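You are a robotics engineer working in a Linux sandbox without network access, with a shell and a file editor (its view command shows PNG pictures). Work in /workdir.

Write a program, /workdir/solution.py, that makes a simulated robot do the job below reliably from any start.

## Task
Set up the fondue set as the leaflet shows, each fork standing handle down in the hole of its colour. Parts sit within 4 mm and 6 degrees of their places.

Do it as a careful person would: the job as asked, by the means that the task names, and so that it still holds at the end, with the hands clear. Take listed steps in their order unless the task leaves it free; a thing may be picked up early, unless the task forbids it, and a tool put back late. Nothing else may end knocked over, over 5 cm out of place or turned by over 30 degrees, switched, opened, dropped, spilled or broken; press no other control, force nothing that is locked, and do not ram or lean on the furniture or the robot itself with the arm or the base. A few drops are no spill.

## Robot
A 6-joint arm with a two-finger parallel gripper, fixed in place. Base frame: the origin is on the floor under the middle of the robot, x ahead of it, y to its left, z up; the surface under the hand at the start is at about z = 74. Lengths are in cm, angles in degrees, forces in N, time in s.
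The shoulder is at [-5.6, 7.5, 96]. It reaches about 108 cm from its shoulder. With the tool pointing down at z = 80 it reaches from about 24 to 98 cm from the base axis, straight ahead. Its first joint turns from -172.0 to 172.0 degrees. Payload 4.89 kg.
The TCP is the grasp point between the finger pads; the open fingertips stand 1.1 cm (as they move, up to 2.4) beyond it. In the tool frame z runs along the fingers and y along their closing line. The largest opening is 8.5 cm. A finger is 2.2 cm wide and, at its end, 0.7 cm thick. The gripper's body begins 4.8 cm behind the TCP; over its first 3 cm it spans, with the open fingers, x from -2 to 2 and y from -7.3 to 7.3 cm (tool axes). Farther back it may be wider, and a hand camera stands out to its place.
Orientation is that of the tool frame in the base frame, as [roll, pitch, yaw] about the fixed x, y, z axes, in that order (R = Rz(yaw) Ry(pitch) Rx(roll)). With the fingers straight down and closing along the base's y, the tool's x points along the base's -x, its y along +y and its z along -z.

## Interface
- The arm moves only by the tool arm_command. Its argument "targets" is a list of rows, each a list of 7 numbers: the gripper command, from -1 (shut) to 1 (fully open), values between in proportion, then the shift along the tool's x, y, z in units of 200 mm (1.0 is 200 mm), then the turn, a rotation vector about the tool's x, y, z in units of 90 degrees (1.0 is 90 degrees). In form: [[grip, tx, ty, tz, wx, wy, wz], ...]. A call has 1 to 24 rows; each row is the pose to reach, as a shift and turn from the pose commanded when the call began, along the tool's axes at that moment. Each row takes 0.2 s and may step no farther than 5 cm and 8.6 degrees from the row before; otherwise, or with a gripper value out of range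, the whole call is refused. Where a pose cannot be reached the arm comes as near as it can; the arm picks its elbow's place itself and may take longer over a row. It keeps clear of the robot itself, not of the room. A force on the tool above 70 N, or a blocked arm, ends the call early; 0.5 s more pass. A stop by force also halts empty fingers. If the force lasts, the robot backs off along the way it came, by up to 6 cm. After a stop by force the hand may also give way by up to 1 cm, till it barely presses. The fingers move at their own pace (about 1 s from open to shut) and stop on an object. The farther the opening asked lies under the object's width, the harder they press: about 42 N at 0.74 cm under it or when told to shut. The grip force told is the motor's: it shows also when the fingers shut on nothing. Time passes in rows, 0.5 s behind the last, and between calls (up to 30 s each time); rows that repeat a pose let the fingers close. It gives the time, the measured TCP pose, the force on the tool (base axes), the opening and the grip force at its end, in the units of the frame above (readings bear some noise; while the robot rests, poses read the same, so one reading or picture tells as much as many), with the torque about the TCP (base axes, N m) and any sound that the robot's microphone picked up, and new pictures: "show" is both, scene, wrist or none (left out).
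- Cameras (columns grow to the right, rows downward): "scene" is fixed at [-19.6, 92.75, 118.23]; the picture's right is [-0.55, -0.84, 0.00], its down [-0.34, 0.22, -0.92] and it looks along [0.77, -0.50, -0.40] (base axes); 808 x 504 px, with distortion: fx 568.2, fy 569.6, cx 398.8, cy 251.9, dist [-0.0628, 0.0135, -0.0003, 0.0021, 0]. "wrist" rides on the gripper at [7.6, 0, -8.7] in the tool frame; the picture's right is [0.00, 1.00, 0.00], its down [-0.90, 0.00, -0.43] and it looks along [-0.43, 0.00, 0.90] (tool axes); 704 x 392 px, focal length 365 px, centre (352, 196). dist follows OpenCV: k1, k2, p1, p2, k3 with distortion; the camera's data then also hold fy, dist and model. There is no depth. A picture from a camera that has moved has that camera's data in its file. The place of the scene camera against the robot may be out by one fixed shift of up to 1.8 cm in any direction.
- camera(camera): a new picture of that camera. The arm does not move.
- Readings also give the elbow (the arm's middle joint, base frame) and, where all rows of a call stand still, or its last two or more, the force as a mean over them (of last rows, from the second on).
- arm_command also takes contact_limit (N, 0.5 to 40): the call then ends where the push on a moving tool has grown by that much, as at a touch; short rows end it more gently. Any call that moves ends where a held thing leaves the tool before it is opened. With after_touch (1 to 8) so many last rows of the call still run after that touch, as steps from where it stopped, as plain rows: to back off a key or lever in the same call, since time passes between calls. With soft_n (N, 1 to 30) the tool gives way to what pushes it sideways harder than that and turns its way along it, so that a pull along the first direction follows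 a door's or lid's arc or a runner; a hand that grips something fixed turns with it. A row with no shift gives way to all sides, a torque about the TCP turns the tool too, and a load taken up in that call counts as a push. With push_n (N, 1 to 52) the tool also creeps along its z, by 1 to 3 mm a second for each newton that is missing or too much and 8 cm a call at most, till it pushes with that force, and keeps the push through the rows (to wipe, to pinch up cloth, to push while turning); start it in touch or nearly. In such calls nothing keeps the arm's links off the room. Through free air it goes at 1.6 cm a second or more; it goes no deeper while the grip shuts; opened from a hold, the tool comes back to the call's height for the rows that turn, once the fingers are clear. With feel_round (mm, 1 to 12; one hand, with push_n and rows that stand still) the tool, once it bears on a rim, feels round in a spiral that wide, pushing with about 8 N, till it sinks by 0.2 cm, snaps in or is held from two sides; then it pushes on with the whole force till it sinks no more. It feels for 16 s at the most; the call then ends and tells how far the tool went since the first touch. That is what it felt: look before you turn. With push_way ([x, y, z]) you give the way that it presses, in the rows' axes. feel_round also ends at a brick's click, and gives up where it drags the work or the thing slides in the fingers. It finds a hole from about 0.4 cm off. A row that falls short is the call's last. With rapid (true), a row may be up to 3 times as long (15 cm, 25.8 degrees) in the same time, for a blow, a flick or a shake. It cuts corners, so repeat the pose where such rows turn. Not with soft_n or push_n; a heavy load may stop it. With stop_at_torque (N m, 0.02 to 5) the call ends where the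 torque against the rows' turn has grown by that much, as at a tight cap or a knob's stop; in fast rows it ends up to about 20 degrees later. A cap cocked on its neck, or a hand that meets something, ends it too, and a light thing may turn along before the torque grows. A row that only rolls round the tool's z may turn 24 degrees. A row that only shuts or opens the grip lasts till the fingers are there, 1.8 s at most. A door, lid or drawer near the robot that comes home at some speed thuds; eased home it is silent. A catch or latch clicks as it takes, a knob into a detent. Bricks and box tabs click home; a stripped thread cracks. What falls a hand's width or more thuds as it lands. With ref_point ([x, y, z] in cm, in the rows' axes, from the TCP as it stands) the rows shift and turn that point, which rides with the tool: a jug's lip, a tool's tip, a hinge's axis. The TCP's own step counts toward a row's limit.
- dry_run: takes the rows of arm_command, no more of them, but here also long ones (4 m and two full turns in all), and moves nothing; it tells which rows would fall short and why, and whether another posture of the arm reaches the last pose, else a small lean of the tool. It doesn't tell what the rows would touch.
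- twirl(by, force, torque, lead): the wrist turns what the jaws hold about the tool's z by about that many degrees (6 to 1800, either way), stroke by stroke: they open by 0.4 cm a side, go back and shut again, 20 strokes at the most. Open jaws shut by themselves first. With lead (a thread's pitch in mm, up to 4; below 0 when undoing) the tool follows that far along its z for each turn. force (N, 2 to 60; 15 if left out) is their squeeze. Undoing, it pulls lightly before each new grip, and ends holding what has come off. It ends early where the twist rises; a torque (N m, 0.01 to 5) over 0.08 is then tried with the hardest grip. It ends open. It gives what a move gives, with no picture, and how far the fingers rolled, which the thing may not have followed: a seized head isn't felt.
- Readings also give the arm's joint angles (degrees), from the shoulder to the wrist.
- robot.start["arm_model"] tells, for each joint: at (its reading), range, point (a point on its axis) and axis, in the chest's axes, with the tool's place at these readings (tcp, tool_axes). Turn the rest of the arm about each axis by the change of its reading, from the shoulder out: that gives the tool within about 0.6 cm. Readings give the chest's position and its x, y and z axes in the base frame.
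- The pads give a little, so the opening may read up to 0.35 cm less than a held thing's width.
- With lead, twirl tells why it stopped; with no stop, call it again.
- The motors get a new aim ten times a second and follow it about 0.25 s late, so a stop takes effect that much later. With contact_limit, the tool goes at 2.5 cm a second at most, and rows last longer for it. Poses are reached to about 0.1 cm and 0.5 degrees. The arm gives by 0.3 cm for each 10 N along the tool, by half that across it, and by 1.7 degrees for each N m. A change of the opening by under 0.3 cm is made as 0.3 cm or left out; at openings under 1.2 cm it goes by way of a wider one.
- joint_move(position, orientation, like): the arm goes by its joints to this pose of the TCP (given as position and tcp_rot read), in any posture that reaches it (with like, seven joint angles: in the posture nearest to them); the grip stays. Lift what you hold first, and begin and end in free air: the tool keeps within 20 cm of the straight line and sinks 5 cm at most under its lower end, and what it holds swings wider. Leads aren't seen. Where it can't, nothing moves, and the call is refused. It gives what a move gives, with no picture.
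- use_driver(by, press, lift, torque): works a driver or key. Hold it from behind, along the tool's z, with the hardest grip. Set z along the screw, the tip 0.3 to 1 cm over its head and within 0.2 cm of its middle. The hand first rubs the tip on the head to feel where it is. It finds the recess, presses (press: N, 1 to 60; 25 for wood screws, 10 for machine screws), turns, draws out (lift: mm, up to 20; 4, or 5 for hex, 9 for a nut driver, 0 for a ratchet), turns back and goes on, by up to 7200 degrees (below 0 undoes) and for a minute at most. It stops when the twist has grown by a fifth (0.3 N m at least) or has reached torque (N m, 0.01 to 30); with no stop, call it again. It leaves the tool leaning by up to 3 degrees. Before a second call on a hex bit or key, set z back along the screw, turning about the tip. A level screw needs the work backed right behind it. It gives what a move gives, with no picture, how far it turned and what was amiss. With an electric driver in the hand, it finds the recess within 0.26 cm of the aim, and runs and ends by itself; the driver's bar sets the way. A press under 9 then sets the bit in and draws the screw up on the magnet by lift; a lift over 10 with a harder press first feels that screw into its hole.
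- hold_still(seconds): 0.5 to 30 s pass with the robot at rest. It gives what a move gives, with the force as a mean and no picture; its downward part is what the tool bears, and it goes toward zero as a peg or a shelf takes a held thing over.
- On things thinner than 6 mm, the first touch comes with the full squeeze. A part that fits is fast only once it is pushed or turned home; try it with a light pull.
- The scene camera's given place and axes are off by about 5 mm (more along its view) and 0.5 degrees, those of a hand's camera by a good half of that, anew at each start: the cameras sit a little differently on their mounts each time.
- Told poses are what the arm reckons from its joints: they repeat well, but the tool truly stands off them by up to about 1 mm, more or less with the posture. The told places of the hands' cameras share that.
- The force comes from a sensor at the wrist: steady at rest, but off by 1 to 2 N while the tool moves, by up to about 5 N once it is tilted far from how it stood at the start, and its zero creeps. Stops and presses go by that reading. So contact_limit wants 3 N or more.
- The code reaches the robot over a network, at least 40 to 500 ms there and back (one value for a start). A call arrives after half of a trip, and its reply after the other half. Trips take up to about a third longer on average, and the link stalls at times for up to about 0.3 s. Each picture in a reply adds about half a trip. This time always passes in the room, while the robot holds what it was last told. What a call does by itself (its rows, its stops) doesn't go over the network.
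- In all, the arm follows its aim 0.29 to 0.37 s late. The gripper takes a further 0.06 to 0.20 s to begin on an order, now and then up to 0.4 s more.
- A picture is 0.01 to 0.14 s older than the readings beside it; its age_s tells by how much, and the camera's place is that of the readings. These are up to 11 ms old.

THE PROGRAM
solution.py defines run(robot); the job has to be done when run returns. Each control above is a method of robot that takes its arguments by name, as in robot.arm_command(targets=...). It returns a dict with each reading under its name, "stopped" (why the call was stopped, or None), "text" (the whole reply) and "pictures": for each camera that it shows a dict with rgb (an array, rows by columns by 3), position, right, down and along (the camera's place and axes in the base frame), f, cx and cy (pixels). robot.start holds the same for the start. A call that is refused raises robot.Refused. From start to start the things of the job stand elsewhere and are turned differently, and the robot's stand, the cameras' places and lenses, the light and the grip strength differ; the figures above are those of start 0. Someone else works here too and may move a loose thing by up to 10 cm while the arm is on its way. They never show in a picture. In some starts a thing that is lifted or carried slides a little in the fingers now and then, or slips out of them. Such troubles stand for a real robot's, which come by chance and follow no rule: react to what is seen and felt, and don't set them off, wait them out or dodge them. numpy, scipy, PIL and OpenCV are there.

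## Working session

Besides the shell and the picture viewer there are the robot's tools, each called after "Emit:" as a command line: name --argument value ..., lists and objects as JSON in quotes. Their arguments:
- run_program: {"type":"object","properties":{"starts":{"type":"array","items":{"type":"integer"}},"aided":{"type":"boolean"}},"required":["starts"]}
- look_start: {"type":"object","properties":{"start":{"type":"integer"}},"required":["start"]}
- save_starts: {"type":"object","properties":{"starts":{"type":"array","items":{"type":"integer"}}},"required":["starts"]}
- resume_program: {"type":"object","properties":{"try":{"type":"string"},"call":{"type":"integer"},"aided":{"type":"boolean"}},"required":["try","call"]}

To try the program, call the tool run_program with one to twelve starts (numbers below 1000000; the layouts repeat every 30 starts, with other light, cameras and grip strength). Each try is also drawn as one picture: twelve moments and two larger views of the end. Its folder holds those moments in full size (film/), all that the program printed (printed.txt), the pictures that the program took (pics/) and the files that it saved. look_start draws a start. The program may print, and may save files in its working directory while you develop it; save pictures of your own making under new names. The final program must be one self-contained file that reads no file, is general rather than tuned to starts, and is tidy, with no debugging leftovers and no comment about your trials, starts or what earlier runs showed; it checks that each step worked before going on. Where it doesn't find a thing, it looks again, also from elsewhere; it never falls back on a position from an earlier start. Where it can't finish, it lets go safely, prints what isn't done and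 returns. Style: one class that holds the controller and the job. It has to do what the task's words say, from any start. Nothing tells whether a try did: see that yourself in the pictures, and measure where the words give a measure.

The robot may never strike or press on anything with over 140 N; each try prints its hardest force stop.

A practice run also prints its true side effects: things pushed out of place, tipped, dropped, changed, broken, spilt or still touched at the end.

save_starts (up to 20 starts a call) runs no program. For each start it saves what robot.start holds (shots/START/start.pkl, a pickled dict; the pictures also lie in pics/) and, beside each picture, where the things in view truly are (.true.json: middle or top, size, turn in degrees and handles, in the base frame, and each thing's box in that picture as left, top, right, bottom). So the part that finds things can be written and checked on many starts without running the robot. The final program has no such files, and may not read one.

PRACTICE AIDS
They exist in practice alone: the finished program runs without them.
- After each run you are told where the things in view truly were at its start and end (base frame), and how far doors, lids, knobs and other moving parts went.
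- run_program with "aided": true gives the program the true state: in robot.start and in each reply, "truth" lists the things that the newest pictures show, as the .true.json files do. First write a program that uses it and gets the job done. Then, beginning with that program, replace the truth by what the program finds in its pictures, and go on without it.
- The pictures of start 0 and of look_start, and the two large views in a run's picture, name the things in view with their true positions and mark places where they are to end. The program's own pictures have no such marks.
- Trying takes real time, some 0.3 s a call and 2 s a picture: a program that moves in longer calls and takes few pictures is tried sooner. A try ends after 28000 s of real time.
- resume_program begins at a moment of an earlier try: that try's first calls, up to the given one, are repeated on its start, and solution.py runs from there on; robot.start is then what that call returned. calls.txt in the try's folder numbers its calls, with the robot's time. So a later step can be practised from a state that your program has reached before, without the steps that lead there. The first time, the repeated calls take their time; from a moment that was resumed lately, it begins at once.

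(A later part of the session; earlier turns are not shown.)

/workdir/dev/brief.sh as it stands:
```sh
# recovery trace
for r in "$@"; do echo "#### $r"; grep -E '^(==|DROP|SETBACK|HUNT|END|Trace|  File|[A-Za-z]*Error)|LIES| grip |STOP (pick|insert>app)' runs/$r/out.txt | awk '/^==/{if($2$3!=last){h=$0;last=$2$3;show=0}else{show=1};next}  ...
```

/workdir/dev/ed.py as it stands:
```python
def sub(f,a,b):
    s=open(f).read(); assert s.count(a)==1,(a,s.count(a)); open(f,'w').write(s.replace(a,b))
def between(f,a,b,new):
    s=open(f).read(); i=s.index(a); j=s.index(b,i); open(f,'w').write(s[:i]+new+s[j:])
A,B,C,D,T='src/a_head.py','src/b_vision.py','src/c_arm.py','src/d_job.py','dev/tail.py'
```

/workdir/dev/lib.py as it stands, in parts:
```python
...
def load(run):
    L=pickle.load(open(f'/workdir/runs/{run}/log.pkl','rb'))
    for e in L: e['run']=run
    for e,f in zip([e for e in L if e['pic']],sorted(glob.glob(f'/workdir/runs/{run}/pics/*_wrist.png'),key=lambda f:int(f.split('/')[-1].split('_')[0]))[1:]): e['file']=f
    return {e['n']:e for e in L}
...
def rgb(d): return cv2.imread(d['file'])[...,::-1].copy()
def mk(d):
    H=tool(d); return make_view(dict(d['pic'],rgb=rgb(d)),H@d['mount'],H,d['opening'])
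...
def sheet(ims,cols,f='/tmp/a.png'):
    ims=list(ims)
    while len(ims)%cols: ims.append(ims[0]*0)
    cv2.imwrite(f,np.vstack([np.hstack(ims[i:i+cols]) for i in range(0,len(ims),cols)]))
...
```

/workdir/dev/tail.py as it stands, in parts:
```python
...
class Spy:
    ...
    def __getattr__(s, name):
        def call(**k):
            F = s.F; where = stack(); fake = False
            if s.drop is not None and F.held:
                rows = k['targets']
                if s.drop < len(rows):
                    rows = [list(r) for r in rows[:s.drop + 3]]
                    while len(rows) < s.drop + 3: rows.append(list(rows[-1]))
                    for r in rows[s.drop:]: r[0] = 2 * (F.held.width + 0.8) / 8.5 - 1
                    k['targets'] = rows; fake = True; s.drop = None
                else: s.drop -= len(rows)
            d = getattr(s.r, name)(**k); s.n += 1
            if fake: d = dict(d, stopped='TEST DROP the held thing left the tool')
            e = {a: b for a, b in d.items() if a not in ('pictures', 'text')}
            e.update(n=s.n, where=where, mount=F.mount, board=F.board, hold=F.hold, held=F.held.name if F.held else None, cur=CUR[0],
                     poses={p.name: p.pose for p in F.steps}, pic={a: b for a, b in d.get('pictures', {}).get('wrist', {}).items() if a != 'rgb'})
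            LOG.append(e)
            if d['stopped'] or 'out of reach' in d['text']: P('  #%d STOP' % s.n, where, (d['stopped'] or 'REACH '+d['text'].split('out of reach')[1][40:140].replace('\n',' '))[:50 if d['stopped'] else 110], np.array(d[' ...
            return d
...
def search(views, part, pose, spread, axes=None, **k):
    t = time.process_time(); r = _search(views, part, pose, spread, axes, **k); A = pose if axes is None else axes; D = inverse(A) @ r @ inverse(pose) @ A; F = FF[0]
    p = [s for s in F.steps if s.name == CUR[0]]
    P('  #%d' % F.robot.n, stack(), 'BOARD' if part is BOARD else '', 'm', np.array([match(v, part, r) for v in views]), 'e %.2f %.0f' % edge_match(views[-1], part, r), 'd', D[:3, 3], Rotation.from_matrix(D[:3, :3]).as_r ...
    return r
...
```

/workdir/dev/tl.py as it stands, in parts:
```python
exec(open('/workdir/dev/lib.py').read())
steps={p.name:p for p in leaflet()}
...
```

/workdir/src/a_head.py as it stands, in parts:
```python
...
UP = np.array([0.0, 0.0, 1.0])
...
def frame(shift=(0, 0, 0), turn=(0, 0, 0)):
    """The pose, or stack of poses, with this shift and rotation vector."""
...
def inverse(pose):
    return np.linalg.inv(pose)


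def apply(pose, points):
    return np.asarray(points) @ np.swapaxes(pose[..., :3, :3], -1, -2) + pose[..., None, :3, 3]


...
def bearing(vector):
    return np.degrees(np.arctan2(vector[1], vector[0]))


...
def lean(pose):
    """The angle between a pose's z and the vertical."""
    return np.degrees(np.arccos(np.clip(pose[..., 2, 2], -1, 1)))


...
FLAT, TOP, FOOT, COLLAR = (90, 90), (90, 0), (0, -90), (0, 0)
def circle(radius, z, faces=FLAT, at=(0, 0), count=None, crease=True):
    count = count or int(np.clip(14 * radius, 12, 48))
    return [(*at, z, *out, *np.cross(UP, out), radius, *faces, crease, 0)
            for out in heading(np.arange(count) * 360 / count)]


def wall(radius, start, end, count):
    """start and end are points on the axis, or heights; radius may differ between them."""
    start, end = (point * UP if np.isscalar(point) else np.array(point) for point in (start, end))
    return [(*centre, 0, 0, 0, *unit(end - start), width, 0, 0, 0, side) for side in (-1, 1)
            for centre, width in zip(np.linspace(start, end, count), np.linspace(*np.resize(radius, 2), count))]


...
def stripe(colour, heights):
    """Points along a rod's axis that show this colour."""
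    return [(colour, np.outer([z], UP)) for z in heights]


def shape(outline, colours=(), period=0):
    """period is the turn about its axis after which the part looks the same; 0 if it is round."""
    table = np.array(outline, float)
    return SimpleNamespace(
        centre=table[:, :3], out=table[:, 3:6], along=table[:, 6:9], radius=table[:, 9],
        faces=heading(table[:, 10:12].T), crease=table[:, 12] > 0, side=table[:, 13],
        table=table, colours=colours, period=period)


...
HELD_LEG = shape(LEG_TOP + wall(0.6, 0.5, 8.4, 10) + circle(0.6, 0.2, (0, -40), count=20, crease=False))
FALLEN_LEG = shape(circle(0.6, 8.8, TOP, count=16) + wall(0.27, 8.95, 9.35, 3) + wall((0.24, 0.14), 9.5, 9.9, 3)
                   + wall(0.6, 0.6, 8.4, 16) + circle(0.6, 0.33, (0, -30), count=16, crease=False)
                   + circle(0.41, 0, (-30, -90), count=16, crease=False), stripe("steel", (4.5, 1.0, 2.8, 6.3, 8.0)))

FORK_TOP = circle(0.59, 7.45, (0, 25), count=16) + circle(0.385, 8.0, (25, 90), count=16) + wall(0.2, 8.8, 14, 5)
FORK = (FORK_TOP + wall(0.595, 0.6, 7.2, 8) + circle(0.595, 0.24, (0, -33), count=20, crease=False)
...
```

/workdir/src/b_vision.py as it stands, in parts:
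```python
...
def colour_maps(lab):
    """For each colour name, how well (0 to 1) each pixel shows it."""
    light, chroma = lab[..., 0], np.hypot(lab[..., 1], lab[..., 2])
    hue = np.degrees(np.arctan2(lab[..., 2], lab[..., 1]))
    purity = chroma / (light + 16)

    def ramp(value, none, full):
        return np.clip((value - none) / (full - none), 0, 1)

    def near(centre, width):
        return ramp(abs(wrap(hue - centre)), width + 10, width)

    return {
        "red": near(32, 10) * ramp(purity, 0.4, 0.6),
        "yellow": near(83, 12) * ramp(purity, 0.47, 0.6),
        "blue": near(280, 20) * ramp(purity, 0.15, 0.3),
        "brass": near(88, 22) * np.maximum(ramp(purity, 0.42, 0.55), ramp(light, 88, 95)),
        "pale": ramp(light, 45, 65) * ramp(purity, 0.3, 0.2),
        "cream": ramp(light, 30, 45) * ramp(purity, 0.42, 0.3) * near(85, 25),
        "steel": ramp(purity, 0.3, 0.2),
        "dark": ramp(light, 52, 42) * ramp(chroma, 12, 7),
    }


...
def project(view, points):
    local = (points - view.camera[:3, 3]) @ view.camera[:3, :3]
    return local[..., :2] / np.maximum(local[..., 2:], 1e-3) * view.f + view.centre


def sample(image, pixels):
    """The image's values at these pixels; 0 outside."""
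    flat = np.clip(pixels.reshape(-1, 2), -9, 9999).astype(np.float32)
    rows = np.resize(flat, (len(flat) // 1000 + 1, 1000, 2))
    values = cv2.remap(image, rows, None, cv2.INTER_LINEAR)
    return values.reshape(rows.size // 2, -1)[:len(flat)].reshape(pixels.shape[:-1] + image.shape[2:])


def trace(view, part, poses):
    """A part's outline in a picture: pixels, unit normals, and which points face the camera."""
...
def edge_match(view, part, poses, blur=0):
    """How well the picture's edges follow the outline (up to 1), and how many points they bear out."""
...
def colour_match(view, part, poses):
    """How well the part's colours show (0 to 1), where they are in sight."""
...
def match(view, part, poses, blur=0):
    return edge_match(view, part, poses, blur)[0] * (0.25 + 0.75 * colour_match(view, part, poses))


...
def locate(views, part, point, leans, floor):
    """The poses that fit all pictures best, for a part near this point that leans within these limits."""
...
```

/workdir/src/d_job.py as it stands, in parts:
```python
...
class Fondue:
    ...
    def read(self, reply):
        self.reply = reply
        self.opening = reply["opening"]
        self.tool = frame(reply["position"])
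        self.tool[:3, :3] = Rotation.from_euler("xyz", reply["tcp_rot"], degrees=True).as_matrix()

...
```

Emit:
run_program --starts '[2,18]' --aided true

```text
start 2: the program ran to its end; ended at 1823 s after 448 calls; force stops 0; side effects: none; picture: runs/015_start2/film.png
truly, at the start (base frame, cm): fondue board middle [55.0, 56.5, 75.4], turned -40.0 degrees; stand leg middle [26.4, 79.7, 79.4], turned -53.0 degrees; stand leg middle [30.0, 74.9, 79.4], turned -53.0 degrees; stand leg middle [33.6, 70.2, 79.4], turned -53.0 degrees; candle cup middle [20.6, 74.1, 75.2], turned -53.0 degrees; tea light middle [26.7, 66.1, 75.2], turned -53.0 degrees; pot ring middle [37.9, 81.0, 75.7], turned -53.0 degrees; fondue pot middle [83.2, 35.4, 77.6], turned -56.0 degrees; red fondue fork middle [70.3, 26.9, 76.0], turned 126.0 degrees; yellow fondue fork middle [73.6, 29.2, 76.0], turned 126.0 degrees; blue fondue fork middle [67.0, 24.7, 76.0], turned 126.0 degrees
truly, at the end (base frame, cm): fondue board middle [55.0, 56.5, 75.4], turned -40.0 degrees; stand leg middle [54.7, 53.0, 79.6], turned -107.0 degrees; stand leg middle [56.4, 62.9, 79.6], turned -16.0 degrees; stand leg middle [47.0, 59.5, 79.6], turned 23.0 degrees; candle cup middle [52.6, 58.4, 77.0], turned -78.0 degrees; tea light middle [52.6, 58.5, 77.9], turned -78.0 degrees; pot ring middle [52.8, 58.5, 83.8], turned -160.0 degrees; fondue pot middle [50.9, 59.9, 86.6], turned -40.0 degrees; red fondue fork middle [58.5, 47.0, 84.2], turned 140.0 degrees; yellow fondue fork middle [61.7, 50.8, 84.2], turned -130.0 degrees; blue fondue fork middle [65.0, 54.7, 84.2], turned 135.0 degrees; pot tray middle [77.4, 31.5, 75.1], turned -56.0 degrees; fondue set leaflet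 middle [79.3, 76.9, 87.3], turned -58.0 degrees
leg 1: it slipped out of the fingers
leg 1: it can't be stood up in this grip
leg 1: it slipped out of the fingers
leg 1: it can't be stood up in this grip
leg 2: it slipped out of the fingers
leg 2: it slipped out of the fingers
leg 3: it slipped out of the fingers
ring: it slipped out of the fingers
pot: it slipped out of the fingers
blue fork: it slipped out of the fingers
yellow fork: it slipped out of the fingers
red fork: it slipped out of the fingers
The fondue set is set up.

start 18: the program crashed; ended at 789 s after 187 calls; force stops 0; side effects: fondue ring is still touched; picture: runs/015_start18/film.png
truly, at the start (base frame, cm): fondue board middle [48.3, 33.0, 75.4], turned -78.0 degrees; stand leg middle [18.1, 56.0, 79.4], turned -39.0 degrees; stand leg middle [22.8, 52.3, 79.4], turned -39.0 degrees; stand leg middle [27.5, 48.5, 79.4], turned -39.0 degrees; candle cup middle [13.9, 49.2, 75.2], turned -39.0 degrees; tea light middle [21.6, 42.9, 75.2], turned -39.0 degrees; pot ring middle [29.1, 60.0, 75.7], turned -39.0 degrees; fondue pot middle [76.0, 15.1, 77.6], turned -55.0 degrees; red fondue fork middle [63.2, 6.4, 76.0], turned 127.0 degrees; yellow fondue fork middle [66.4, 8.7, 76.0], turned 127.0 degrees; blue fondue fork middle [59.9, 4.1, 76.0], turned 127.0 degrees; pot tray middle [70.2, 11.2, 75.1], turned -55.0 degrees
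truly, at the end (base frame, cm): fondue board middle [48.3, 33.0, 75.4], turned -78.0 degrees; stand leg middle [45.9, 30.4, 79.6], turned 62.0 degrees; stand leg middle [53.3, 37.1, 79.6], turned -133.0 degrees; stand leg middle [43.8, 40.2, 79.6], turned -83.0 degrees; candle cup middle [47.7, 35.9, 77.0], turned -102.0 degrees; tea light middle [47.5, 35.9, 77.9], turned -87.0 degrees; pot ring middle [29.1, 59.9, 79.7], turned -38.0 degrees; fondue pot middle [76.0, 15.1, 77.6], turned -55.0 degrees; red fondue fork middle [63.2, 6.4, 76.0], turned 127.0 degrees; yellow fondue fork middle [66.4, 8.7, 76.0], turned 127.0 degrees; blue fondue fork middle [59.9, 4.1, 76.0], turned 127.0 degrees; burner tray middle [24.1, 53.8, 75.0], turned -39.0 degrees; fondue set leaflet middle [73.3, 58.3, 87.3], turned -51.0 degrees; green napkin middle [2.3, 86.6, 76.0], its own corners [[-1.7, 77.4, 74.1], [-5.6, 88.7, 74.0], [-1.8, 87.6, 76.9], [16.4, 85.8, 74.1]], 25% lying open
leg 1: it slipped out of the fingers
leg 1: the fingers met something
leg 2: it slipped out of the fingers
leg 3: it slipped out of the fingers
Traceback (most recent call last):
  File "solution.py", line 1112, in run
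    try: F.work()
         ~~~~~~^^
  File "solution.py", line 1009, in work
    if not self.accomplish(part):
           ~~~~~~~~~~~~~~~^^^^^^
  File "solution.py", line 1109, in <lambda>
    Fondue.accomplish = lambda F, part: _acc(F, part) or 'fork' in part.name or 'cup' in part.name or 'tea' in part.name or 'pot' in part.name
                                        ~~~~^^^^^^^^^
  File "solution.py", line 998, in accomplish
    self.put(part)
    ~~~~~~~~^^^^^^
  File "solution.py", line 1078, in g
    r = f(self, *a, **k)
  File "solution.py", line 969, in put
    self.insert(part)
    ~~~~~~~~~~~^^^^^^
  File "solution.py", line 914, in insert
    seat = self.approach(part, felt=attempt > 0 and part.rod)
  File "solution.py", line 898, in approach
    self.carry(within_reach(frame(tool[:3, 2] * (-8, -8, 0)) @ tool), rest=1, show=True)
    ~~~~~~~~~~^^^^^^^^^^^^^^^^^^^^^^^^^^^^^^^^^^^^^^^^^^^^^^^^^^^^^^^^^^^^^^^^^^^^^^^^^^
  File "solution.py", line 618, in carry
    if not self.move(*path, goal, stride=3, **options):
           ~~~~~~~~~^^^^^^^^^^^^^^^^^^^^^^^^^^^^^^^^^^
  File "solution.py", line 1078, in g
    r = f(self, *a, **k)
  File "solution.py", line 582, in move
    self.read(self.robot.arm_command(targets=targets.tolist(), **options))
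              ~~~~~~~~~~~~~~~~~~~~~~^^^^^^^^^^^^^^^^^^^^^^^^^^^^^^^^^^^^^
  File "solution.py", line 1047, in call
    d = getattr(s.r, name)(**k); s.n += 1
Refused: the rows must be a list of 1 to 24 entries
```

```bash
cd /workdir && sh dev/brief.sh $(ls runs | tail -2)
```

```text
#### 015_start18
== leg 1 t 222.0 # 61
SETBACK leg 1 #72 carry it slipped out of the fingers
 LIES [(([-20.5, 11.2, -2.2]), 90)]
HUNT #80 [51.53 60.9 75.95] 0.60 [0.64 0.62 0.53] err [0.31 0.27 0.43] lean 92.6/90 yaw 134.2/-137.0 lean 93 to -46 25s
 #80 grip hand [134. 28. 0.] in part [1.4 0. 6.5] rel 65
 #83 STOP pick  4: the force on the tool changed by [56.56 56.35 78.55] F [1.0, 0.3, 0.1] op 3.23
SETBACK leg 1 #83 pick the fingers met something
 LIES [(([-20.5, 11.4, -2.2]), 90)]
HUNT #91 [53.96 58.83 75.92] 0.62 [0.57 0.76 0.62] err [ 0.05 0.06 -0.06] lean 89.6/90 yaw 132.9/43.0 lean 90 to -47 21s
 #91 grip hand [133. 25. 0.] in part [1.4 0. 8.1] rel 65
 #94 STOP pick  10: the force on the tool changed b [56.88 55.98 76.57] F [0.9, 1.1, 0.9] op 3.17
== leg 2 t 474.9 # 113
SETBACK leg 2 #123 carry it slipped out of the fingers
 LIES []
== leg 3 t 522.3 # 128
SETBACK leg 3 #137 carry it slipped out of the fingers
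 LIES [(([ 3.3, -3.1, 0.6]), 90)]
HUNT #149 [44.95 23.88 78.83] 0.47 [0.49 0.6 ] err [ 0.37 -0.14 -0.53] lean 105.6/90 yaw -62.2/-145.0 lean 106 to 118 20s
HUNT #152 [30.07 42.63 75.94] 0.42 [0.44 0.38 0.43] err [-17.68 -0.34 -4.71] lean 94.1/0 yaw -132.8/-83.0 lean 94 to 47 19s
HUNT #156 [44.68 32.66 75.99] 0.58 [0.59 0.6 0.54] err [-0.05 0.05 -0.04] lean 89.7/90 yaw 125.0/-145.0 lean 90 to -55 19s
 #156 grip hand [125. 25. 0.] in part [1.4 0. 8.1] rel 65
 #159 STOP pick  10: the force on the tool changed b [47.19 29.36 79.35] F [0.7, 1.5, 0.6] op 3.19
== ring t 761.7 # 176
Traceback (most recent call last):
 File "solution.py", line 1112, in run
 File "solution.py", line 1009, in work
 File "solution.py", line 1109, in <lambda>
 File "solution.py", line 998, in accomplish
 File "solution.py", line 1078, in g
 File "solution.py", line 969, in put
 File "solution.py", line 914, in insert
 File "solution.py", line 898, in approach
 File "solution.py", line 618, in carry
 File "solution.py", line 1078, in g
 File "solution.py", line 582, in move
 File "solution.py", line 1047, in call
END t 788.5 calls 186 cpu 174.330079347
#### 015_start2
== leg 1 t 143.4 # 49
SETBACK leg 1 #58 carry it slipped out of the fingers
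 LIES [(([-14.5, -2.8, -1.5]), 100)]
HUNT #66 [27.61 50.13 75.88] 0.30 [0.38 0.41] err [-9.44 -5.63 1.81] lean 110.7/100 yaw -131.5/-146.0 lean 111 to 48 20s
HUNT #70 [27.86 85.42 75.81] 0.43 [0.41 0.45 0.42] err [ 3.22 8.02 -4.96] lean 88.3/0 yaw -137.7/-53.0 lean 88 to 42 25s
HUNT #74 [39.98 64.9 76.01] 0.58 [0.64 0.63 0.5 ] err [-0.06 0.01 -0.02] lean 100.2/100 yaw 134.5/-146.0 lean 100 to -45 19s
 #74 grip hand [135. -10. 0.] in part [1.5 0. 4.5] rel 110
SETBACK leg 1 #81 pick it can't be stood up in this grip
 LIES [(([-29.9, -9.8, -1.8]), 90)]
HUNT #92 [24.84 71.06 75.88] 0.59 [0.38 0.67 0.7 ] err [ 0.31 -0.24 0.29] lean 102.7/90 yaw 32.3/127.0 lean 103 to -148 23s
HUNT #96 [23.12 61.9 75.88] 0.57 [0.41 0.62 0.66] err [-0.19 -0.22 -0.06] lean 92.3/90 yaw -137.7/127.0 lean 92 to 42 20s
 #96 grip hand [32. -7. -0.] in part [1.5 0. 4.5] rel 110
SETBACK leg 1 #106 pick it slipped out of the fingers
 LIES [(([-28.9, -10.1, -1.8]), 90)]
HUNT #114 [25.16 69.82 75.95] 0.57 [0.4 0.68 0.69] err [ 0.34 -0.39 0.5 ] lean 103.1/90 yaw 27.3/121.0 lean 103 to -153 23s
HUNT #118 [23.12 61.88 75.82] 0.59 [0.48 0.62 0.73] err [ 0.04 -0.28 -0.07] lean 92.6/90 yaw -146.1/121.0 lean 93 to 34 20s
 #118 grip hand [34. -3. -0.] in part [ 1.6 -0. 5. ] rel 90
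 #121 STOP pick  11: the force on the tool changed b [24.15 69.24 76.8 ] F [0.4, 0.7, 1.5] op 3.19
SETBACK leg 1 #124 pick it can't be stood up in this grip
 LIES [(([-29.8, -9.8, -1.8]), 90)]
HUNT #134 [23.79 69.35 75.99] 0.67 [0.73 0.73 0.64] err [-0.02 -0.01 0.01] lean 89.8/90 yaw -73.6/16.0 lean 90 to 106 24s
 #134 grip hand [-62. 25. 0.] in part [ 1.4 -0.1 8. ] rel 66
 #138 STOP pick  11: the force on the tool changed b [22.46 73.21 76.99] F [0.0, -0.2, 0.3] op 3.19
== leg 2 t 729.9 # 155
SETBACK leg 2 #163 pick it slipped out of the fingers
 LIES [(([-33.5, -0.2, 2.6]), 6)]
HUNT #171 [29.9 75.02 79.03] 0.70 [0.65 0.74 0.77] err [-0.04 0.02 0.02] lean 0.3/0 yaw 74.4/-62.0 lean 0 to 163 24s
 #171 grip hand [119. -0. -0.] in part [-0. -0. 7.9] rel 0
DROP planned at 0 of 28
SETBACK leg 2 #178 carry it slipped out of the fingers
 LIES [(([-33.6, -0.2, 2.6]), 6)]
HUNT #186 [29.89 74.99 79.06] 0.72 [0.68 0.77 0.79] err [-0.02 0.01 0.04] lean 0.4/0 yaw 11.4/-69.0 lean 0 to 123 21s
 #186 grip hand [-4. 0. -0.] in part [-0. 0. 7.9] rel 0
== leg 3 t 946.4 # 204
HUNT #210 [19.7 66.7 75.9] 0.48 [0.45 0.36 0.63] err [ -5.14 -15.98 -3.83] lean 108.6/6 yaw -49.7/-53.0 lean 109 to 130 22s
HUNT #214 [27.13 79.93 78.86] 0.74 [0.72 0.71 0.8 ] err [-0.1 0.02 0.04] lean 6.3/6 yaw 144.4/-53.0 lean 6 to 11 23s
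 #214 grip hand [70. -3. 5.] in part [-0. 0. 7.9] rel 0
DROP planned at 9 of 27
SETBACK leg 3 #224 carry it slipped out of the fingers
 LIES [(([-17.6, -2.1, -1.2]), 82)]
HUNT #232 [37.5 68.44 75.54] 0.55 [0.57 0.54 0.53] err [ 0. -0.03 0.09] lean 82.1/82 yaw 124.6/38.0 lean 82 to -55 18s
HUNT #235 [33.65 70.12 78.83] 0.57 [0.52 0.59 0.58] err [ 0.04 -0.02 -0.03] lean 84.3/82 yaw 125.4/38.0 lean 84 to -55 17s
HUNT #239 [42.15 70.65 75.93] 0.53 [0.55 0.57 0.46] err [ 4.62 2.7 -0.64] lean 91.3/82 yaw -141.9/38.0 lean 91 to 38 19s
 #239 grip hand [114. 19. -1.] in part [1.4 0.1 6.4] rel 66
 #242 STOP pick  11: the force on the tool changed b [38.51 66.79 77.48] F [0.7, 0.5, 2.2] op 3.19
== ring t 1247.1 # 261
SETBACK ring #270 carry it slipped out of the fingers
 LIES [(([-8.8, 4.2, 0.3]), 13)]
HUNT #282 [48.59 67.52 75.53] 0.82 [0.82 0.78 0.86] err [-0.07 -0.01 -0.05] lean 13.7/13 yaw 65.0/-55.0 lean 14 to 131 16s
 #282 grip hand [186. -8. 11.] in part [4.9 2.8 2.5] rel 0
== pot t 1375.0 # 299
SETBACK pot #310 carry it slipped out of the fingers
 LIES [(([40.2, -0.1, 0.8]), 0)]
HUNT #318 [85.61 31.02 77.07] 0.90 [0.96 0.97 0.78] err [ 0.01 -0.04 -0.09] lean 0.5/0 yaw -40.0/-40.0 lean 1 to -164 9s
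 #318 grip hand [50. 0. -0.] in part [ 5.4 -0. 6.4] rel 0
== blue fork t 1482.6 # 337
SETBACK blue fork #348 carry it slipped out of the fingers
 LIES [(([ 27.5, -18.6, -1.3]), 98)]
HUNT #356 [66.97 27.04 76.35] 0.68 [0.75 0.55 0.75] err [ 0.01 0.03 -0.05] lean 98.8/98 yaw 4.7/34.0 lean 99 to -175 10s
 #356 grip hand [ 5. 34. -0.] in part [1.4 0. 6.5] rel 65
== yellow fork t 1597.8 # 374
SETBACK yellow fork #385 carry it slipped out of the fingers
 LIES [(([27.3, -4.3, -1.6]), 88)]
HUNT #393 [74.5 33.98 75.66] 0.67 [0.69 0.73 0.64] err [ 0.04 0.08 -0.02] lean 89.2/88 yaw -45.2/-135.0 lean 89 to 135 9s
 #393 grip hand [-45. 24. -0.] in part [1.4 0. 6.5] rel 65
 #397 STOP pick  11: the force on the tool changed b [73.08 35.52 77.01] F [0.4, -0.5, 1.5] op 2.83
== red fork t 1709.5 # 409
SETBACK red fork #420 carry it slipped out of the fingers
 LIES [(([ 33.8, -12.9, -0.8]), 90)]
HUNT #428 [67.47 31.13 75.75] 0.73 [0.88 0.72 0.66] err [-0.01 0.01 -0.01] lean 90.1/90 yaw 124.9/124.0 lean 90 to -55 8s
 #428 grip hand [125. 25. 0.] in part [1.4 0. 5.5] rel 65
END t 1823.3 calls 448 cpu 573.097854055
```

```bash
cd /workdir && python - <<'E'
exec(open('dev/ed.py').read())
sub(T,"                    k['targets'] = rows; fake","                    k['targets'] = rows[-24:]; fake")
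E
grep -A12 "== leg 2 t 729" runs/015_start2/out.txt | cut -c1-200 | sed 's/  */ /g'; cat > dev/legset.py <<'E'
exec(open('/workdir/dev/lib.py').read())
import re,os
def hunts(run,key='leg'):
    cur=''
    for l in open(f'/workdir/runs/{run}/out.txt'):
        if l.startswith('=='): cur=l
        m=re.match(r'HUNT #(\d+) \[([^\]]*)\]',l)
        if m and key in cur: yield int(m[1]),np.array(m[2].split(),float)
if __name__=='__main__':
    S=pickle.load(open('dev/legs.pkl','rb')) if os.path.exists('dev/legs.pkl') else {}
    for run in sys.argv[1:]:
        L=load(run)
        for n,point in hunts(run):
            ds=[L[k] for k in L if k<=n and 'file' in L[k]][-3:]; vs=[mk(d) for d in ds]
            ts=[t for d in ds for t in d['truth'] if t['name']=='stand leg' and t['tilt']>30 and np.linalg.norm(np.array(t['centre'])-point)<7]
            T=None
            if ts:
                t=ts[0]; P=frame(t['centre'],np.arange(0,360,1.)[:,None]*UP)@frame(turn=(0,t['tilt'],0))
                off=np.random.default_rng(0).normal(size=(40,1,3))*.08
                P=(frame(off)@P@frame(-5*UP)).reshape(-1,4,4)
                m=np.mean([match(v,FALLEN_LEG,P) for v in vs],0); T=P[m.argmax()]
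                T=search(vs,FALLEN_LEG,T,np.array([.05,.05,.05,.5,.5,.1]),T@frame(5*UP))
                print(run,n,np.array([match(v,FALLEN_LEG,T) for v in vs]),apply(T,5*UP)[0]-t['centre'],t['tilt'],t['yaw'],round(bearing(T[:2,2])))
            S[run,n]=(ds,point,T)
    pickle.dump(S,open('dev/legs.pkl','wb'))
E
python dev/legset.py 014_start6 015_start2 015_start18
cat > /tmp/t.py <<'E'
exec(open('/workdir/dev/lib.py').read())
S=pickle.load(open('dev/legs.pkl','rb'))
ims=[]
for k in [('014_start6',142),('015_start2',74),('015_start2',92),('015_start2',232),('015_start18',80),('015_start18',156)]:
    ds,point,T=S[k]
    for d in ds:
        v=mk(d); sc=2;c=project(v,apply(T,5*UP)[0]).astype(int);h=95
        a=cv2.resize(rgb(d)[...,::-1],None,fx=sc,fy=sc,interpolation=cv2.INTER_CUBIC).copy()
        px,n,f=trace(v,FALLEN_LEG,T); E=sample(v.edges[0],px); s=E[:,0]*(n[:,0]**2-n[:,1]**2)+E[:,1]*2*n[:,0]*n[:,1]
        for q,w in zip(px[f],s[f]): cv2.circle(a,tuple(((q+.5)*sc).astype(int).tolist()),1,(0,255,0) if w>.55 else (0,255,255) if w>.25 else (0,0,255),-1)
        a=cv2.copyMakeBorder(a,*[h*sc]*4,0)[c[1]*sc:(c[1]+2*h)*sc,c[0]*sc:(c[0]+2*h)*sc]; a=cv2.resize(a,(330,330),interpolation=cv2.INTER_AREA); cv2.putText(a,str(k[1]),(5,16),0,0.55,(0,255,255),2); ims.append(a)
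sheet(ims,6)
E
python /tmp/t.py
```

```text
== leg 2 t 729.9 # 155
 #156 pick>sight>spot detect leg 1 0.76[29.9 75. ] 0.35[27.1 80. ] 0.24[28.6 80.4] 0.21[35.2 74.4] 0.4s
 #156 grip hand [75. -0. -0.] in part [-0. -0. 7.9] rel 0
 #157 pick m [0.76 0.76] e 0.76 32 d [ 0.01 0. -0.04] [ 0. -0. 0.] err [-0.07 -0.03 0.01] lean 0.1/0 yaw 0.0/-53.0
SETBACK leg 2 #163 pick it slipped out of the fingers
== leg 2 t 753.5 # 165
 #166 find_board>track_board BOARD m [0.92] e 0.92 144 d [-0. -0.03 0.03] [ 0. -0. -0.1] 
 LIES [(array([-33.5, -0.2, 2.6]), 6)]
 #168 pick>sight>leads>guesses detect leg 1 0.70[29.9 75. ] 0.56[47.2 59.3] 0.39[31.6 70.8] 0.28[31. 81.3] 0.3s
 #168 pick>sight>leads>guesses detect leg 1 0.54[15.4 77.3] 0.49[14.3 76.5] 0.44[25.4 59.7] 0.43[25.4 84.2] 7.7s
 #168 pick>sight>leads>guesses detect leg 1 0.76[29.9 75. ] 0.49[33.5 70.2] 0.40[27.1 79.9] 0.30[27.6 77.5] 0.3s
 #168 pick>sight>leads>guesses detect leg 1 0.63[17.1 60.8] 0.61[25.2 59.5] 0.60[13.6 64.1] 0.54[25.9 58.5] 8.8s
HUNT #171 [29.9 75.02 79.03] 0.70 [0.65 0.74 0.77] err [-0.04 0.02 0.02] lean 0.3/0 yaw 74.4/-62.0 lean 0 to 163 24s
014_start6 142 [0.65 0.41 0.51] [-0.07 -0.1  -0.02] 90 -121.0 -31
014_start6 160 [0.76 0.73 0.78] [-0.09 -0.1  -0.06] 90 7.0 97
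014_start6 187 [0.87 0.76 0.72] [-0.1  -0.13 -0.07] 90 -28.0 -117
014_start6 214 [0.84 0.77 0.77] [-0.09 -0.14  0.  ] 90 -28.0 -117
014_start6 245 [0.85 0.75 0.73] [-0.05 -0.08 -0.02] 90 -27.0 -117
015_start2 74 [0.64 0.61 0.49] [-0.05 -0.   -0.05] 100 -146.0 -46
015_start2 92 [0.49 0.53 0.7 ] [-0.03  0.06 -0.02] 90 127.0 -143
015_start2 114 [0.52 0.61 0.73] [ 0.01  0.   -0.02] 90 121.0 -149
015_start2 134 [0.71 0.74 0.64] [-0.03  0.   -0.04] 90 16.0 107
015_start2 232 [0.56 0.53 0.52] [ 0.01 -0.03  0.02] 82 38.0 -56
015_start2 235 [0.52 0.51 0.58] [ 0.   -0.02  0.02] 82 38.0 -55
015_start2 239 [0.52 0.58 0.56] [ 0.01 -0.01 -0.09] 82 38.0 -56
015_start18 80 [0.52 0.64 0.57] [0.18 0.13 0.13] 90 -137.0 -46
015_start18 91 [0.5  0.77 0.59] [ 0.03  0.03 -0.02] 90 43.0 -46
015_start18 156 [0.57 0.63 0.48] [-0.06  0.02 -0.02] 90 -145.0 -55
```

View /tmp/a.png

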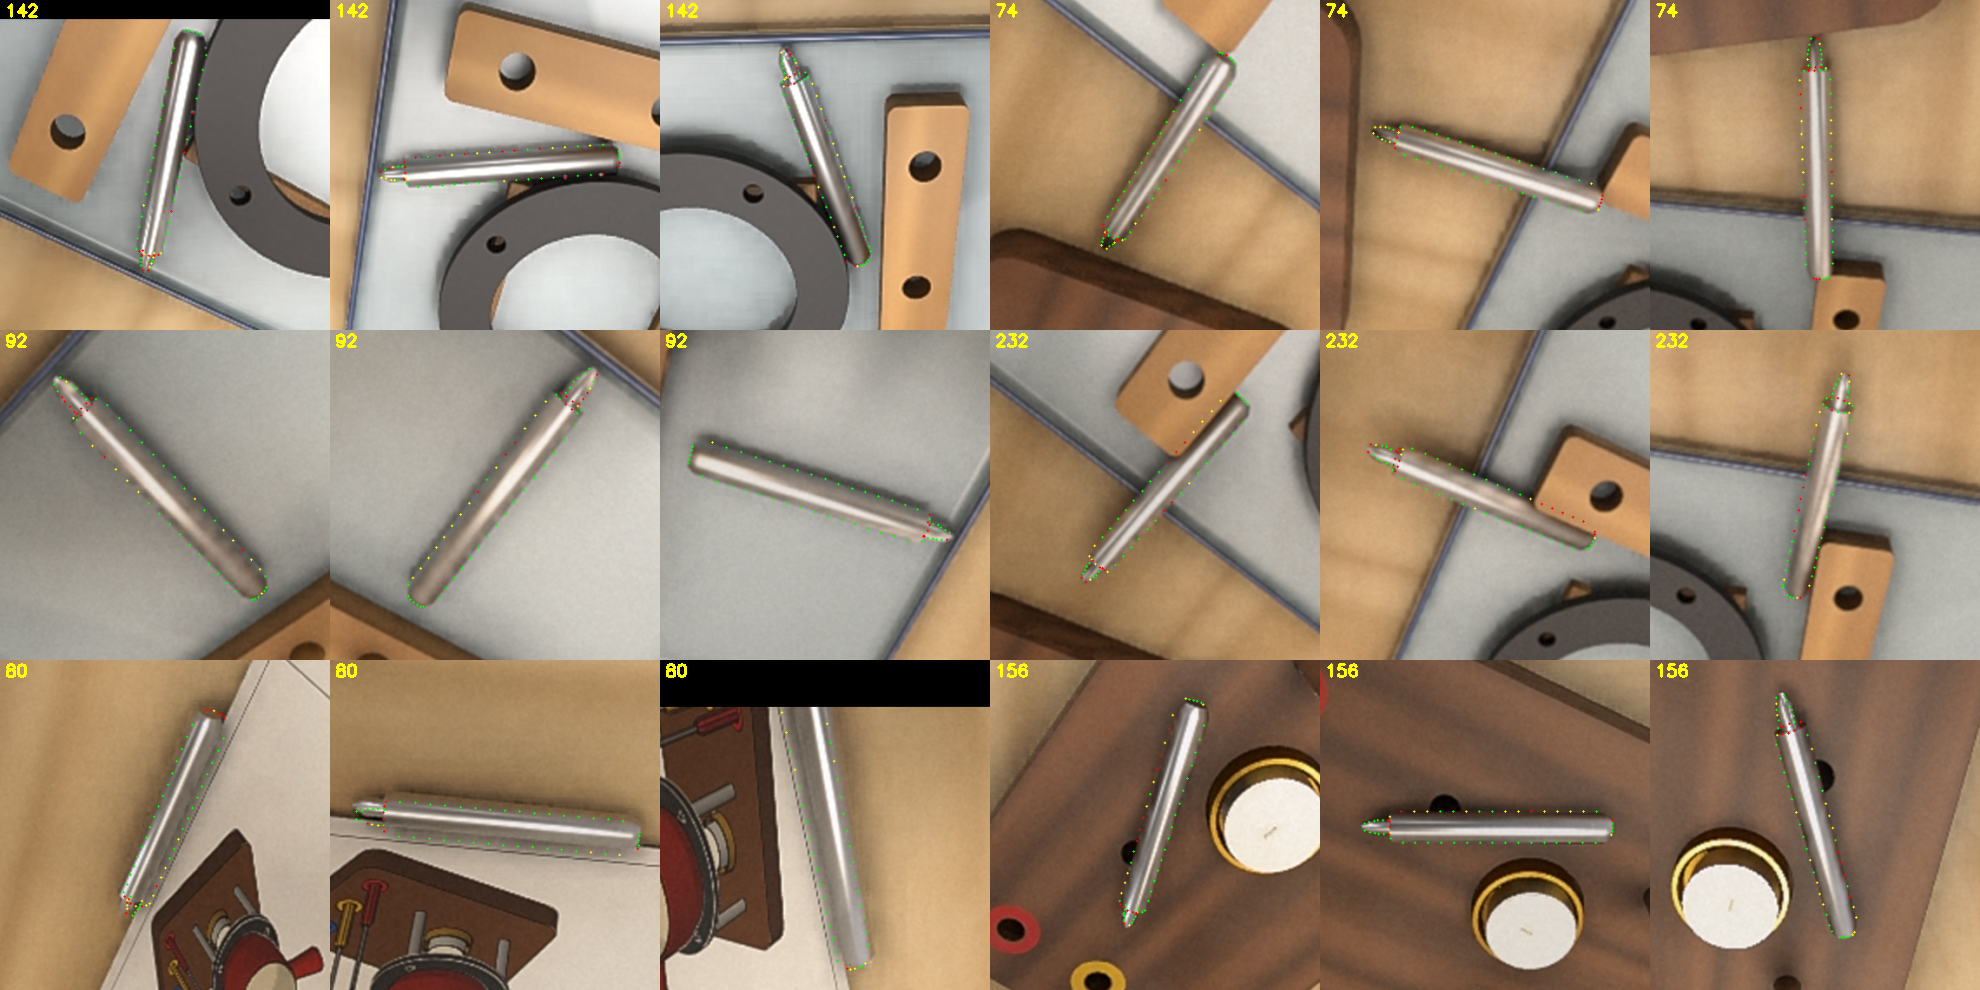

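```bash
cd /workdir && python - <<'E'
exec(open('dev/ed.py').read())
sub(A,'''def shape(outline, colours=(), period=0):
    """period is the turn about its axis after which the part looks the same; 0 if it is round."""
''','''def shape(outline, colours=(), period=0, blank=None):
    """period is the turn about its axis after which the part looks the same, 0 if it is round;
    blank is a shape whose edges must not show."""
''')
sub(A,"table=table, colours=colours, period=period)","table=table, colours=colours, period=period, blank=blank)")
between(A,"FALLEN_LEG = ","FORK_TOP",'''FALLEN_LEG = shape(circle(0.6, 8.8, COLLAR, count=8) + wall(0.27, 8.95, 9.35, 3) + wall((0.24, 0.14), 9.5, 9.9, 3)
                   + wall(0.6, 0.5, 8.6, 16) + circle(0.6, 0.33, (0, -30), count=16, crease=False)
                   + circle(0.41, 0, (-30, -90), count=16, crease=False), stripe("gleam", (4.5, 2.0, 3.3, 5.8, 7.0, 8.2)),
                   blank=shape(wall(0.6, 9.2, 10.6, 4) + wall(0.6, -1.2, -0.4, 2) + wall(0.2, -1.0, -0.3, 3)))

''')
sub(B,'''        "steel": ramp(purity, 0.3, 0.2),
''','''        "gleam": cv2.dilate(ramp(purity, 0.3, 0.2) * ramp(ridges, 2, 6), np.ones((5, 5))),
''')
sub(B,'''    purity = chroma / (light + 16)
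''','''    purity = chroma / (light + 16)
    ridges = cv2.morphologyEx(cv2.GaussianBlur(light, (0, 0), 1.3), cv2.MORPH_TOPHAT, np.ones((13, 13)))
''')
sub(B,'''    return edge_match(view, part, poses, blur)[0] * (0.25 + 0.75 * colour_match(view, part, poses))
''','''    edges = edge_match(view, part, poses, blur)[0]
    if part.blank:
        edges = edges - 0.35 * np.maximum(edge_match(view, part.blank, poses, blur)[0], 0)
    return edges * (0.25 + 0.75 * colour_match(view, part, poses))
''')
E
cat > /tmp/t.py <<'E'
exec(open('/workdir/dev/lib.py').read())
S=pickle.load(open('dev/legs.pkl','rb'))
ims=[]
for k in [('014_start6',142),('014_start6',138),('015_start2',92),('015_start2',232),('015_start18',80),('015_start18',156)]:
    ds,point,T=S[k]
    for d in ds[:2]:
        v=mk(d); a=rgb(d)[...,::-1].copy(); a[...,2]=np.maximum(a[...,2]*.5,v.colours['gleam']*255); a[...,:2]=a[...,:2]*.5
        ims.append(cv2.resize(a[:300,100:600],None,fx=.9,fy=.9,interpolation=cv2.INTER_AREA))
sheet(ims,4)
for k,(ds,point,T) in S.items():
    if T is not None:
        vs=[mk(d) for d in ds]; print(k,np.array([edge_match(v,FALLEN_LEG,T)[0] for v in vs]),np.array([edge_match(v,FALLEN_LEG.blank,T)[0] for v in vs]),np.array([colour_match(v,FALLEN_LEG,T) for v in vs]))
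E
python /tmp/t.py
```

```text
('014_start6', 142) [0.66 0.47 0.59] [-0.22  0.04 -0.03] [1. 1. 1.]
('014_start6', 160) [0.78 0.77 0.81] [ 0.11 -0.13 -0.04] [1. 1. 1.]
('014_start6', 187) [0.88 0.85 0.75] [-0.08 -0.31 -0.16] [1. 1. 1.]
('014_start6', 214) [0.86 0.87 0.8 ] [-0.11 -0.31 -0.17] [1. 1. 1.]
('014_start6', 245) [0.87 0.84 0.76] [-0.15 -0.27 -0.08] [1. 1. 1.]
('015_start2', 74) [0.67 0.65 0.56] [0.05 0.21 0.2 ] [1. 1. 1.]
('015_start2', 92) [0.57 0.6  0.71] [-0.36 -0.37 -0.24] [1.   1.   0.98]
('015_start2', 114) [0.64 0.71 0.76] [-0.34 -0.33 -0.23] [1.   1.   0.99]
('015_start2', 134) [0.74 0.73 0.68] [ 0.01 -0.1  -0.03] [0.88 1.   1.  ]
('015_start2', 232) [0.57 0.64 0.59] [0.07 0.09 0.11] [1. 1. 1.]
('015_start2', 235) [0.55 0.63 0.59] [0.2  0.16 0.09] [1. 1. 1.]
('015_start2', 239) [0.52 0.69 0.67] [0.04 0.06 0.07] [1. 1. 1.]
('015_start18', 80) [0.57 0.68 0.6 ] [0.07 0.37 0.05] [1.   1.   0.88]
('015_start18', 91) [0.52 0.77 0.69] [-0.03  0.07 -0.01] [1. 1. 1.]
('015_start18', 156) [0.6  0.65 0.58] [ 0.03  0.02 -0.03] [1. 1. 1.]
```

View /tmp/a.png

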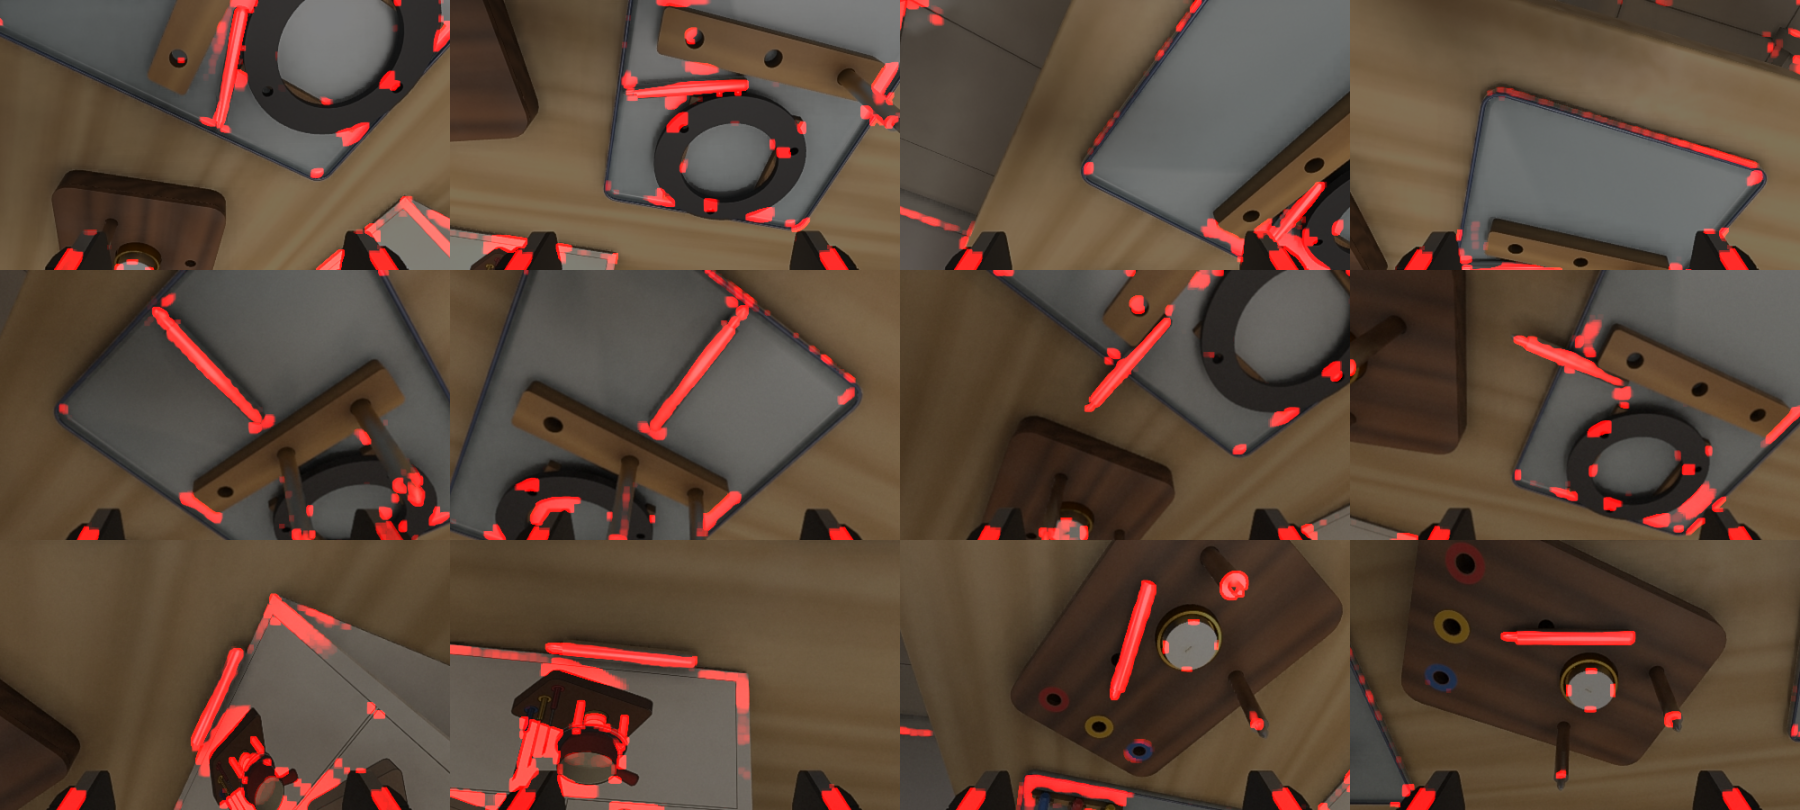

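```bash
cd /workdir && cat > dev/tlegs.py <<'E'
exec(open('/workdir/dev/lib.py').read())
from multiprocessing import Pool
S=pickle.load(open('dev/legs.pkl','rb'))
L=load('011_start16'); S['011',113]=([L[n] for n in L if n<=113 and 'file' in L[n]][-3:],np.array([38.5,50.1,75.5]),frame((37.5,51.1,76.94),(0,0,-28.6))@frame(turn=(0,65.9,0))@frame(-5*UP))
def f(k):
    ds,point,T=S[k]; vs=[mk(d) for d in ds]
    R=locate(vs,FALLEN_LEG,point+UP,(40,140),74); sc=lambda r:np.average(sorted(match(v,FALLEN_LEG,r) for v in vs),weights=(1,2,1))
    r=max(R,key=sc); o='%s best %.2f'%(k,sc(r))
    if T is not None:
        F=T@frame(10*UP,(180,0,0)); F=search(vs,FALLEN_LEG,F,np.array([.05,.05,.5,1,1,.1]),F@frame(5*UP))
        o+=' true %.2f rev %.2f err %s dir %.0f'%(sc(T),sc(F),apply(inverse(T)@r,5*UP)[0]-5*UP,lean(inverse(T)@r))
    return o
with Pool(2) as p: print('\n'.join(p.map(f,[k for k in S if not sys.argv[1:] or k[0] in sys.argv[1:]],1)))
E
OMP_NUM_THREADS=1 python dev/tlegs.py
```

```text
('014_start6', 138) best 0.28
('014_start6', 142) best 0.70 true 0.57 rev 0.62 err [ 0.04 -0.22  0.16] dir 177
('014_start6', 160) best 0.78 true 0.77 rev 0.56 err [-0.04 -0.   -0.03] dir 0
('014_start6', 187) best 0.85 true 0.83 rev 0.67 err [-0.04 -0.   -0.02] dir 0
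('014_start6', 214) best 0.87 true 0.85 rev 0.68 err [-0.03 -0.01 -0.01] dir 0
('014_start6', 241) best 0.69
('014_start6', 245) best 0.85 true 0.83 rev 0.67 err [-0.05  0.01 -0.01] dir 0
('015_start2', 66) best 0.18
('015_start2', 70) best 0.20
('015_start2', 74) best 0.58 true 0.57 rev 0.55 err [ 0.06  0.03 -0.01] dir 0
('015_start2', 92) best 0.63 true 0.62 rev 0.56 err [ 0.01 -0.01 -0.02] dir 0
('015_start2', 96) best 0.56
('015_start2', 114) best 0.70 true 0.70 rev 0.63 err [-0.02  0.   -0.02] dir 0
('015_start2', 118) best 0.66
('015_start2', 134) best 0.70 true 0.69 rev 0.55 err [-0.02 -0.01 -0.04] dir 0
('015_start2', 171) best 0.22
('015_start2', 186) best 0.24
('015_start2', 210) best 0.35
('015_start2', 214) best 0.34
('015_start2', 232) best 0.58 true 0.56 rev 0.43 err [ 0.03  0.03 -0.03] dir 1
('015_start2', 235) best 0.55 true 0.54 rev 0.45 err [-0.04  0.02 -0.01] dir 1
('015_start2', 239) best 0.64 true 0.61 rev 0.44 err [ 0.06 -0.01 -0.05] dir 1
('015_start18', 80) best 0.60 true 0.54 rev 0.50 err [-0.03 -0.03  0.2 ] dir 3
('015_start18', 91) best 0.69 true 0.66 rev 0.48 err [0.03 0.04 0.01] dir 1
('015_start18', 149) best 0.51
('015_start18', 152) best 0.13
('015_start18', 156) best 0.63 true 0.60 rev 0.43 err [ 0.05  0.03 -0.02] dir 0
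('011', 113) best 0.76 true 0.75 rev 0.50 err [ 0.06  0.02 -0.07] dir 0
```

```bash
cd /workdir && cat > /tmp/t.py <<'E'
exec(open('/workdir/dev/lib.py').read())
S=pickle.load(open('dev/legs.pkl','rb'))
ds,point,T=S['014_start6',142]; L=load('014_start6'); ds=ds+[L[n] for n in L if n>142 and 'file' in L[n]][:1]; vs=[mk(d) for d in ds]
ims=[]
for P in (T,T@frame(10*UP,(180,0,0))):
    P=search(vs[:3],FALLEN_LEG,P,np.array([.15,.15,.4,2,2,.1]),P@frame(5*UP),effort=4)
    print(apply(P,5*UP),lean(P),np.array([[match(v,FALLEN_LEG,P),edge_match(v,FALLEN_LEG.blank,P)[0]] for v in vs]).T)
    for d,v in zip(ds,vs):
        sc=3;c=project(v,apply(P,5*UP)[0]).astype(int);h=100 if d is not ds[3] else 150
        a=cv2.resize(rgb(d)[...,::-1],None,fx=sc,fy=sc,interpolation=cv2.INTER_CUBIC).copy()
        for form in (FALLEN_LEG,FALLEN_LEG.blank):
            px,n,f=trace(v,form,P); E=sample(v.edges[0],px); s=E[:,0]*(n[:,0]**2-n[:,1]**2)+E[:,1]*2*n[:,0]*n[:,1]
            for q,w in zip(px[f],s[f]): cv2.circle(a,tuple(((q+.5)*sc).astype(int).tolist()),2 if form is FALLEN_LEG else 4,(0,255,0) if w>.55 else (0,255,255) if w>.25 else (0,0,255),-1 if form is FALLEN_LEG else 1)
        a=cv2.copyMakeBorder(a,*[h*sc]*4,0)[c[1]*sc:(c[1]+2*h)*sc,c[0]*sc:(c[0]+2*h)*sc]; ims.append(cv2.resize(a,(500,500),interpolation=cv2.INTER_AREA))
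sheet(ims,4)
E
python /tmp/t.py
```

```text
[[44.55 64.94 74.71]] 91.5184863326933 [[ 0.59  0.63  0.67  0.5 ]
 [-0.24  0.09 -0.04 -0.15]]
[[44.63 64.69 75.13]] 88.5781748663682 [[ 0.56  0.63  0.7   0.37]
 [ 0.05  0.03 -0.05  0.13]]
```

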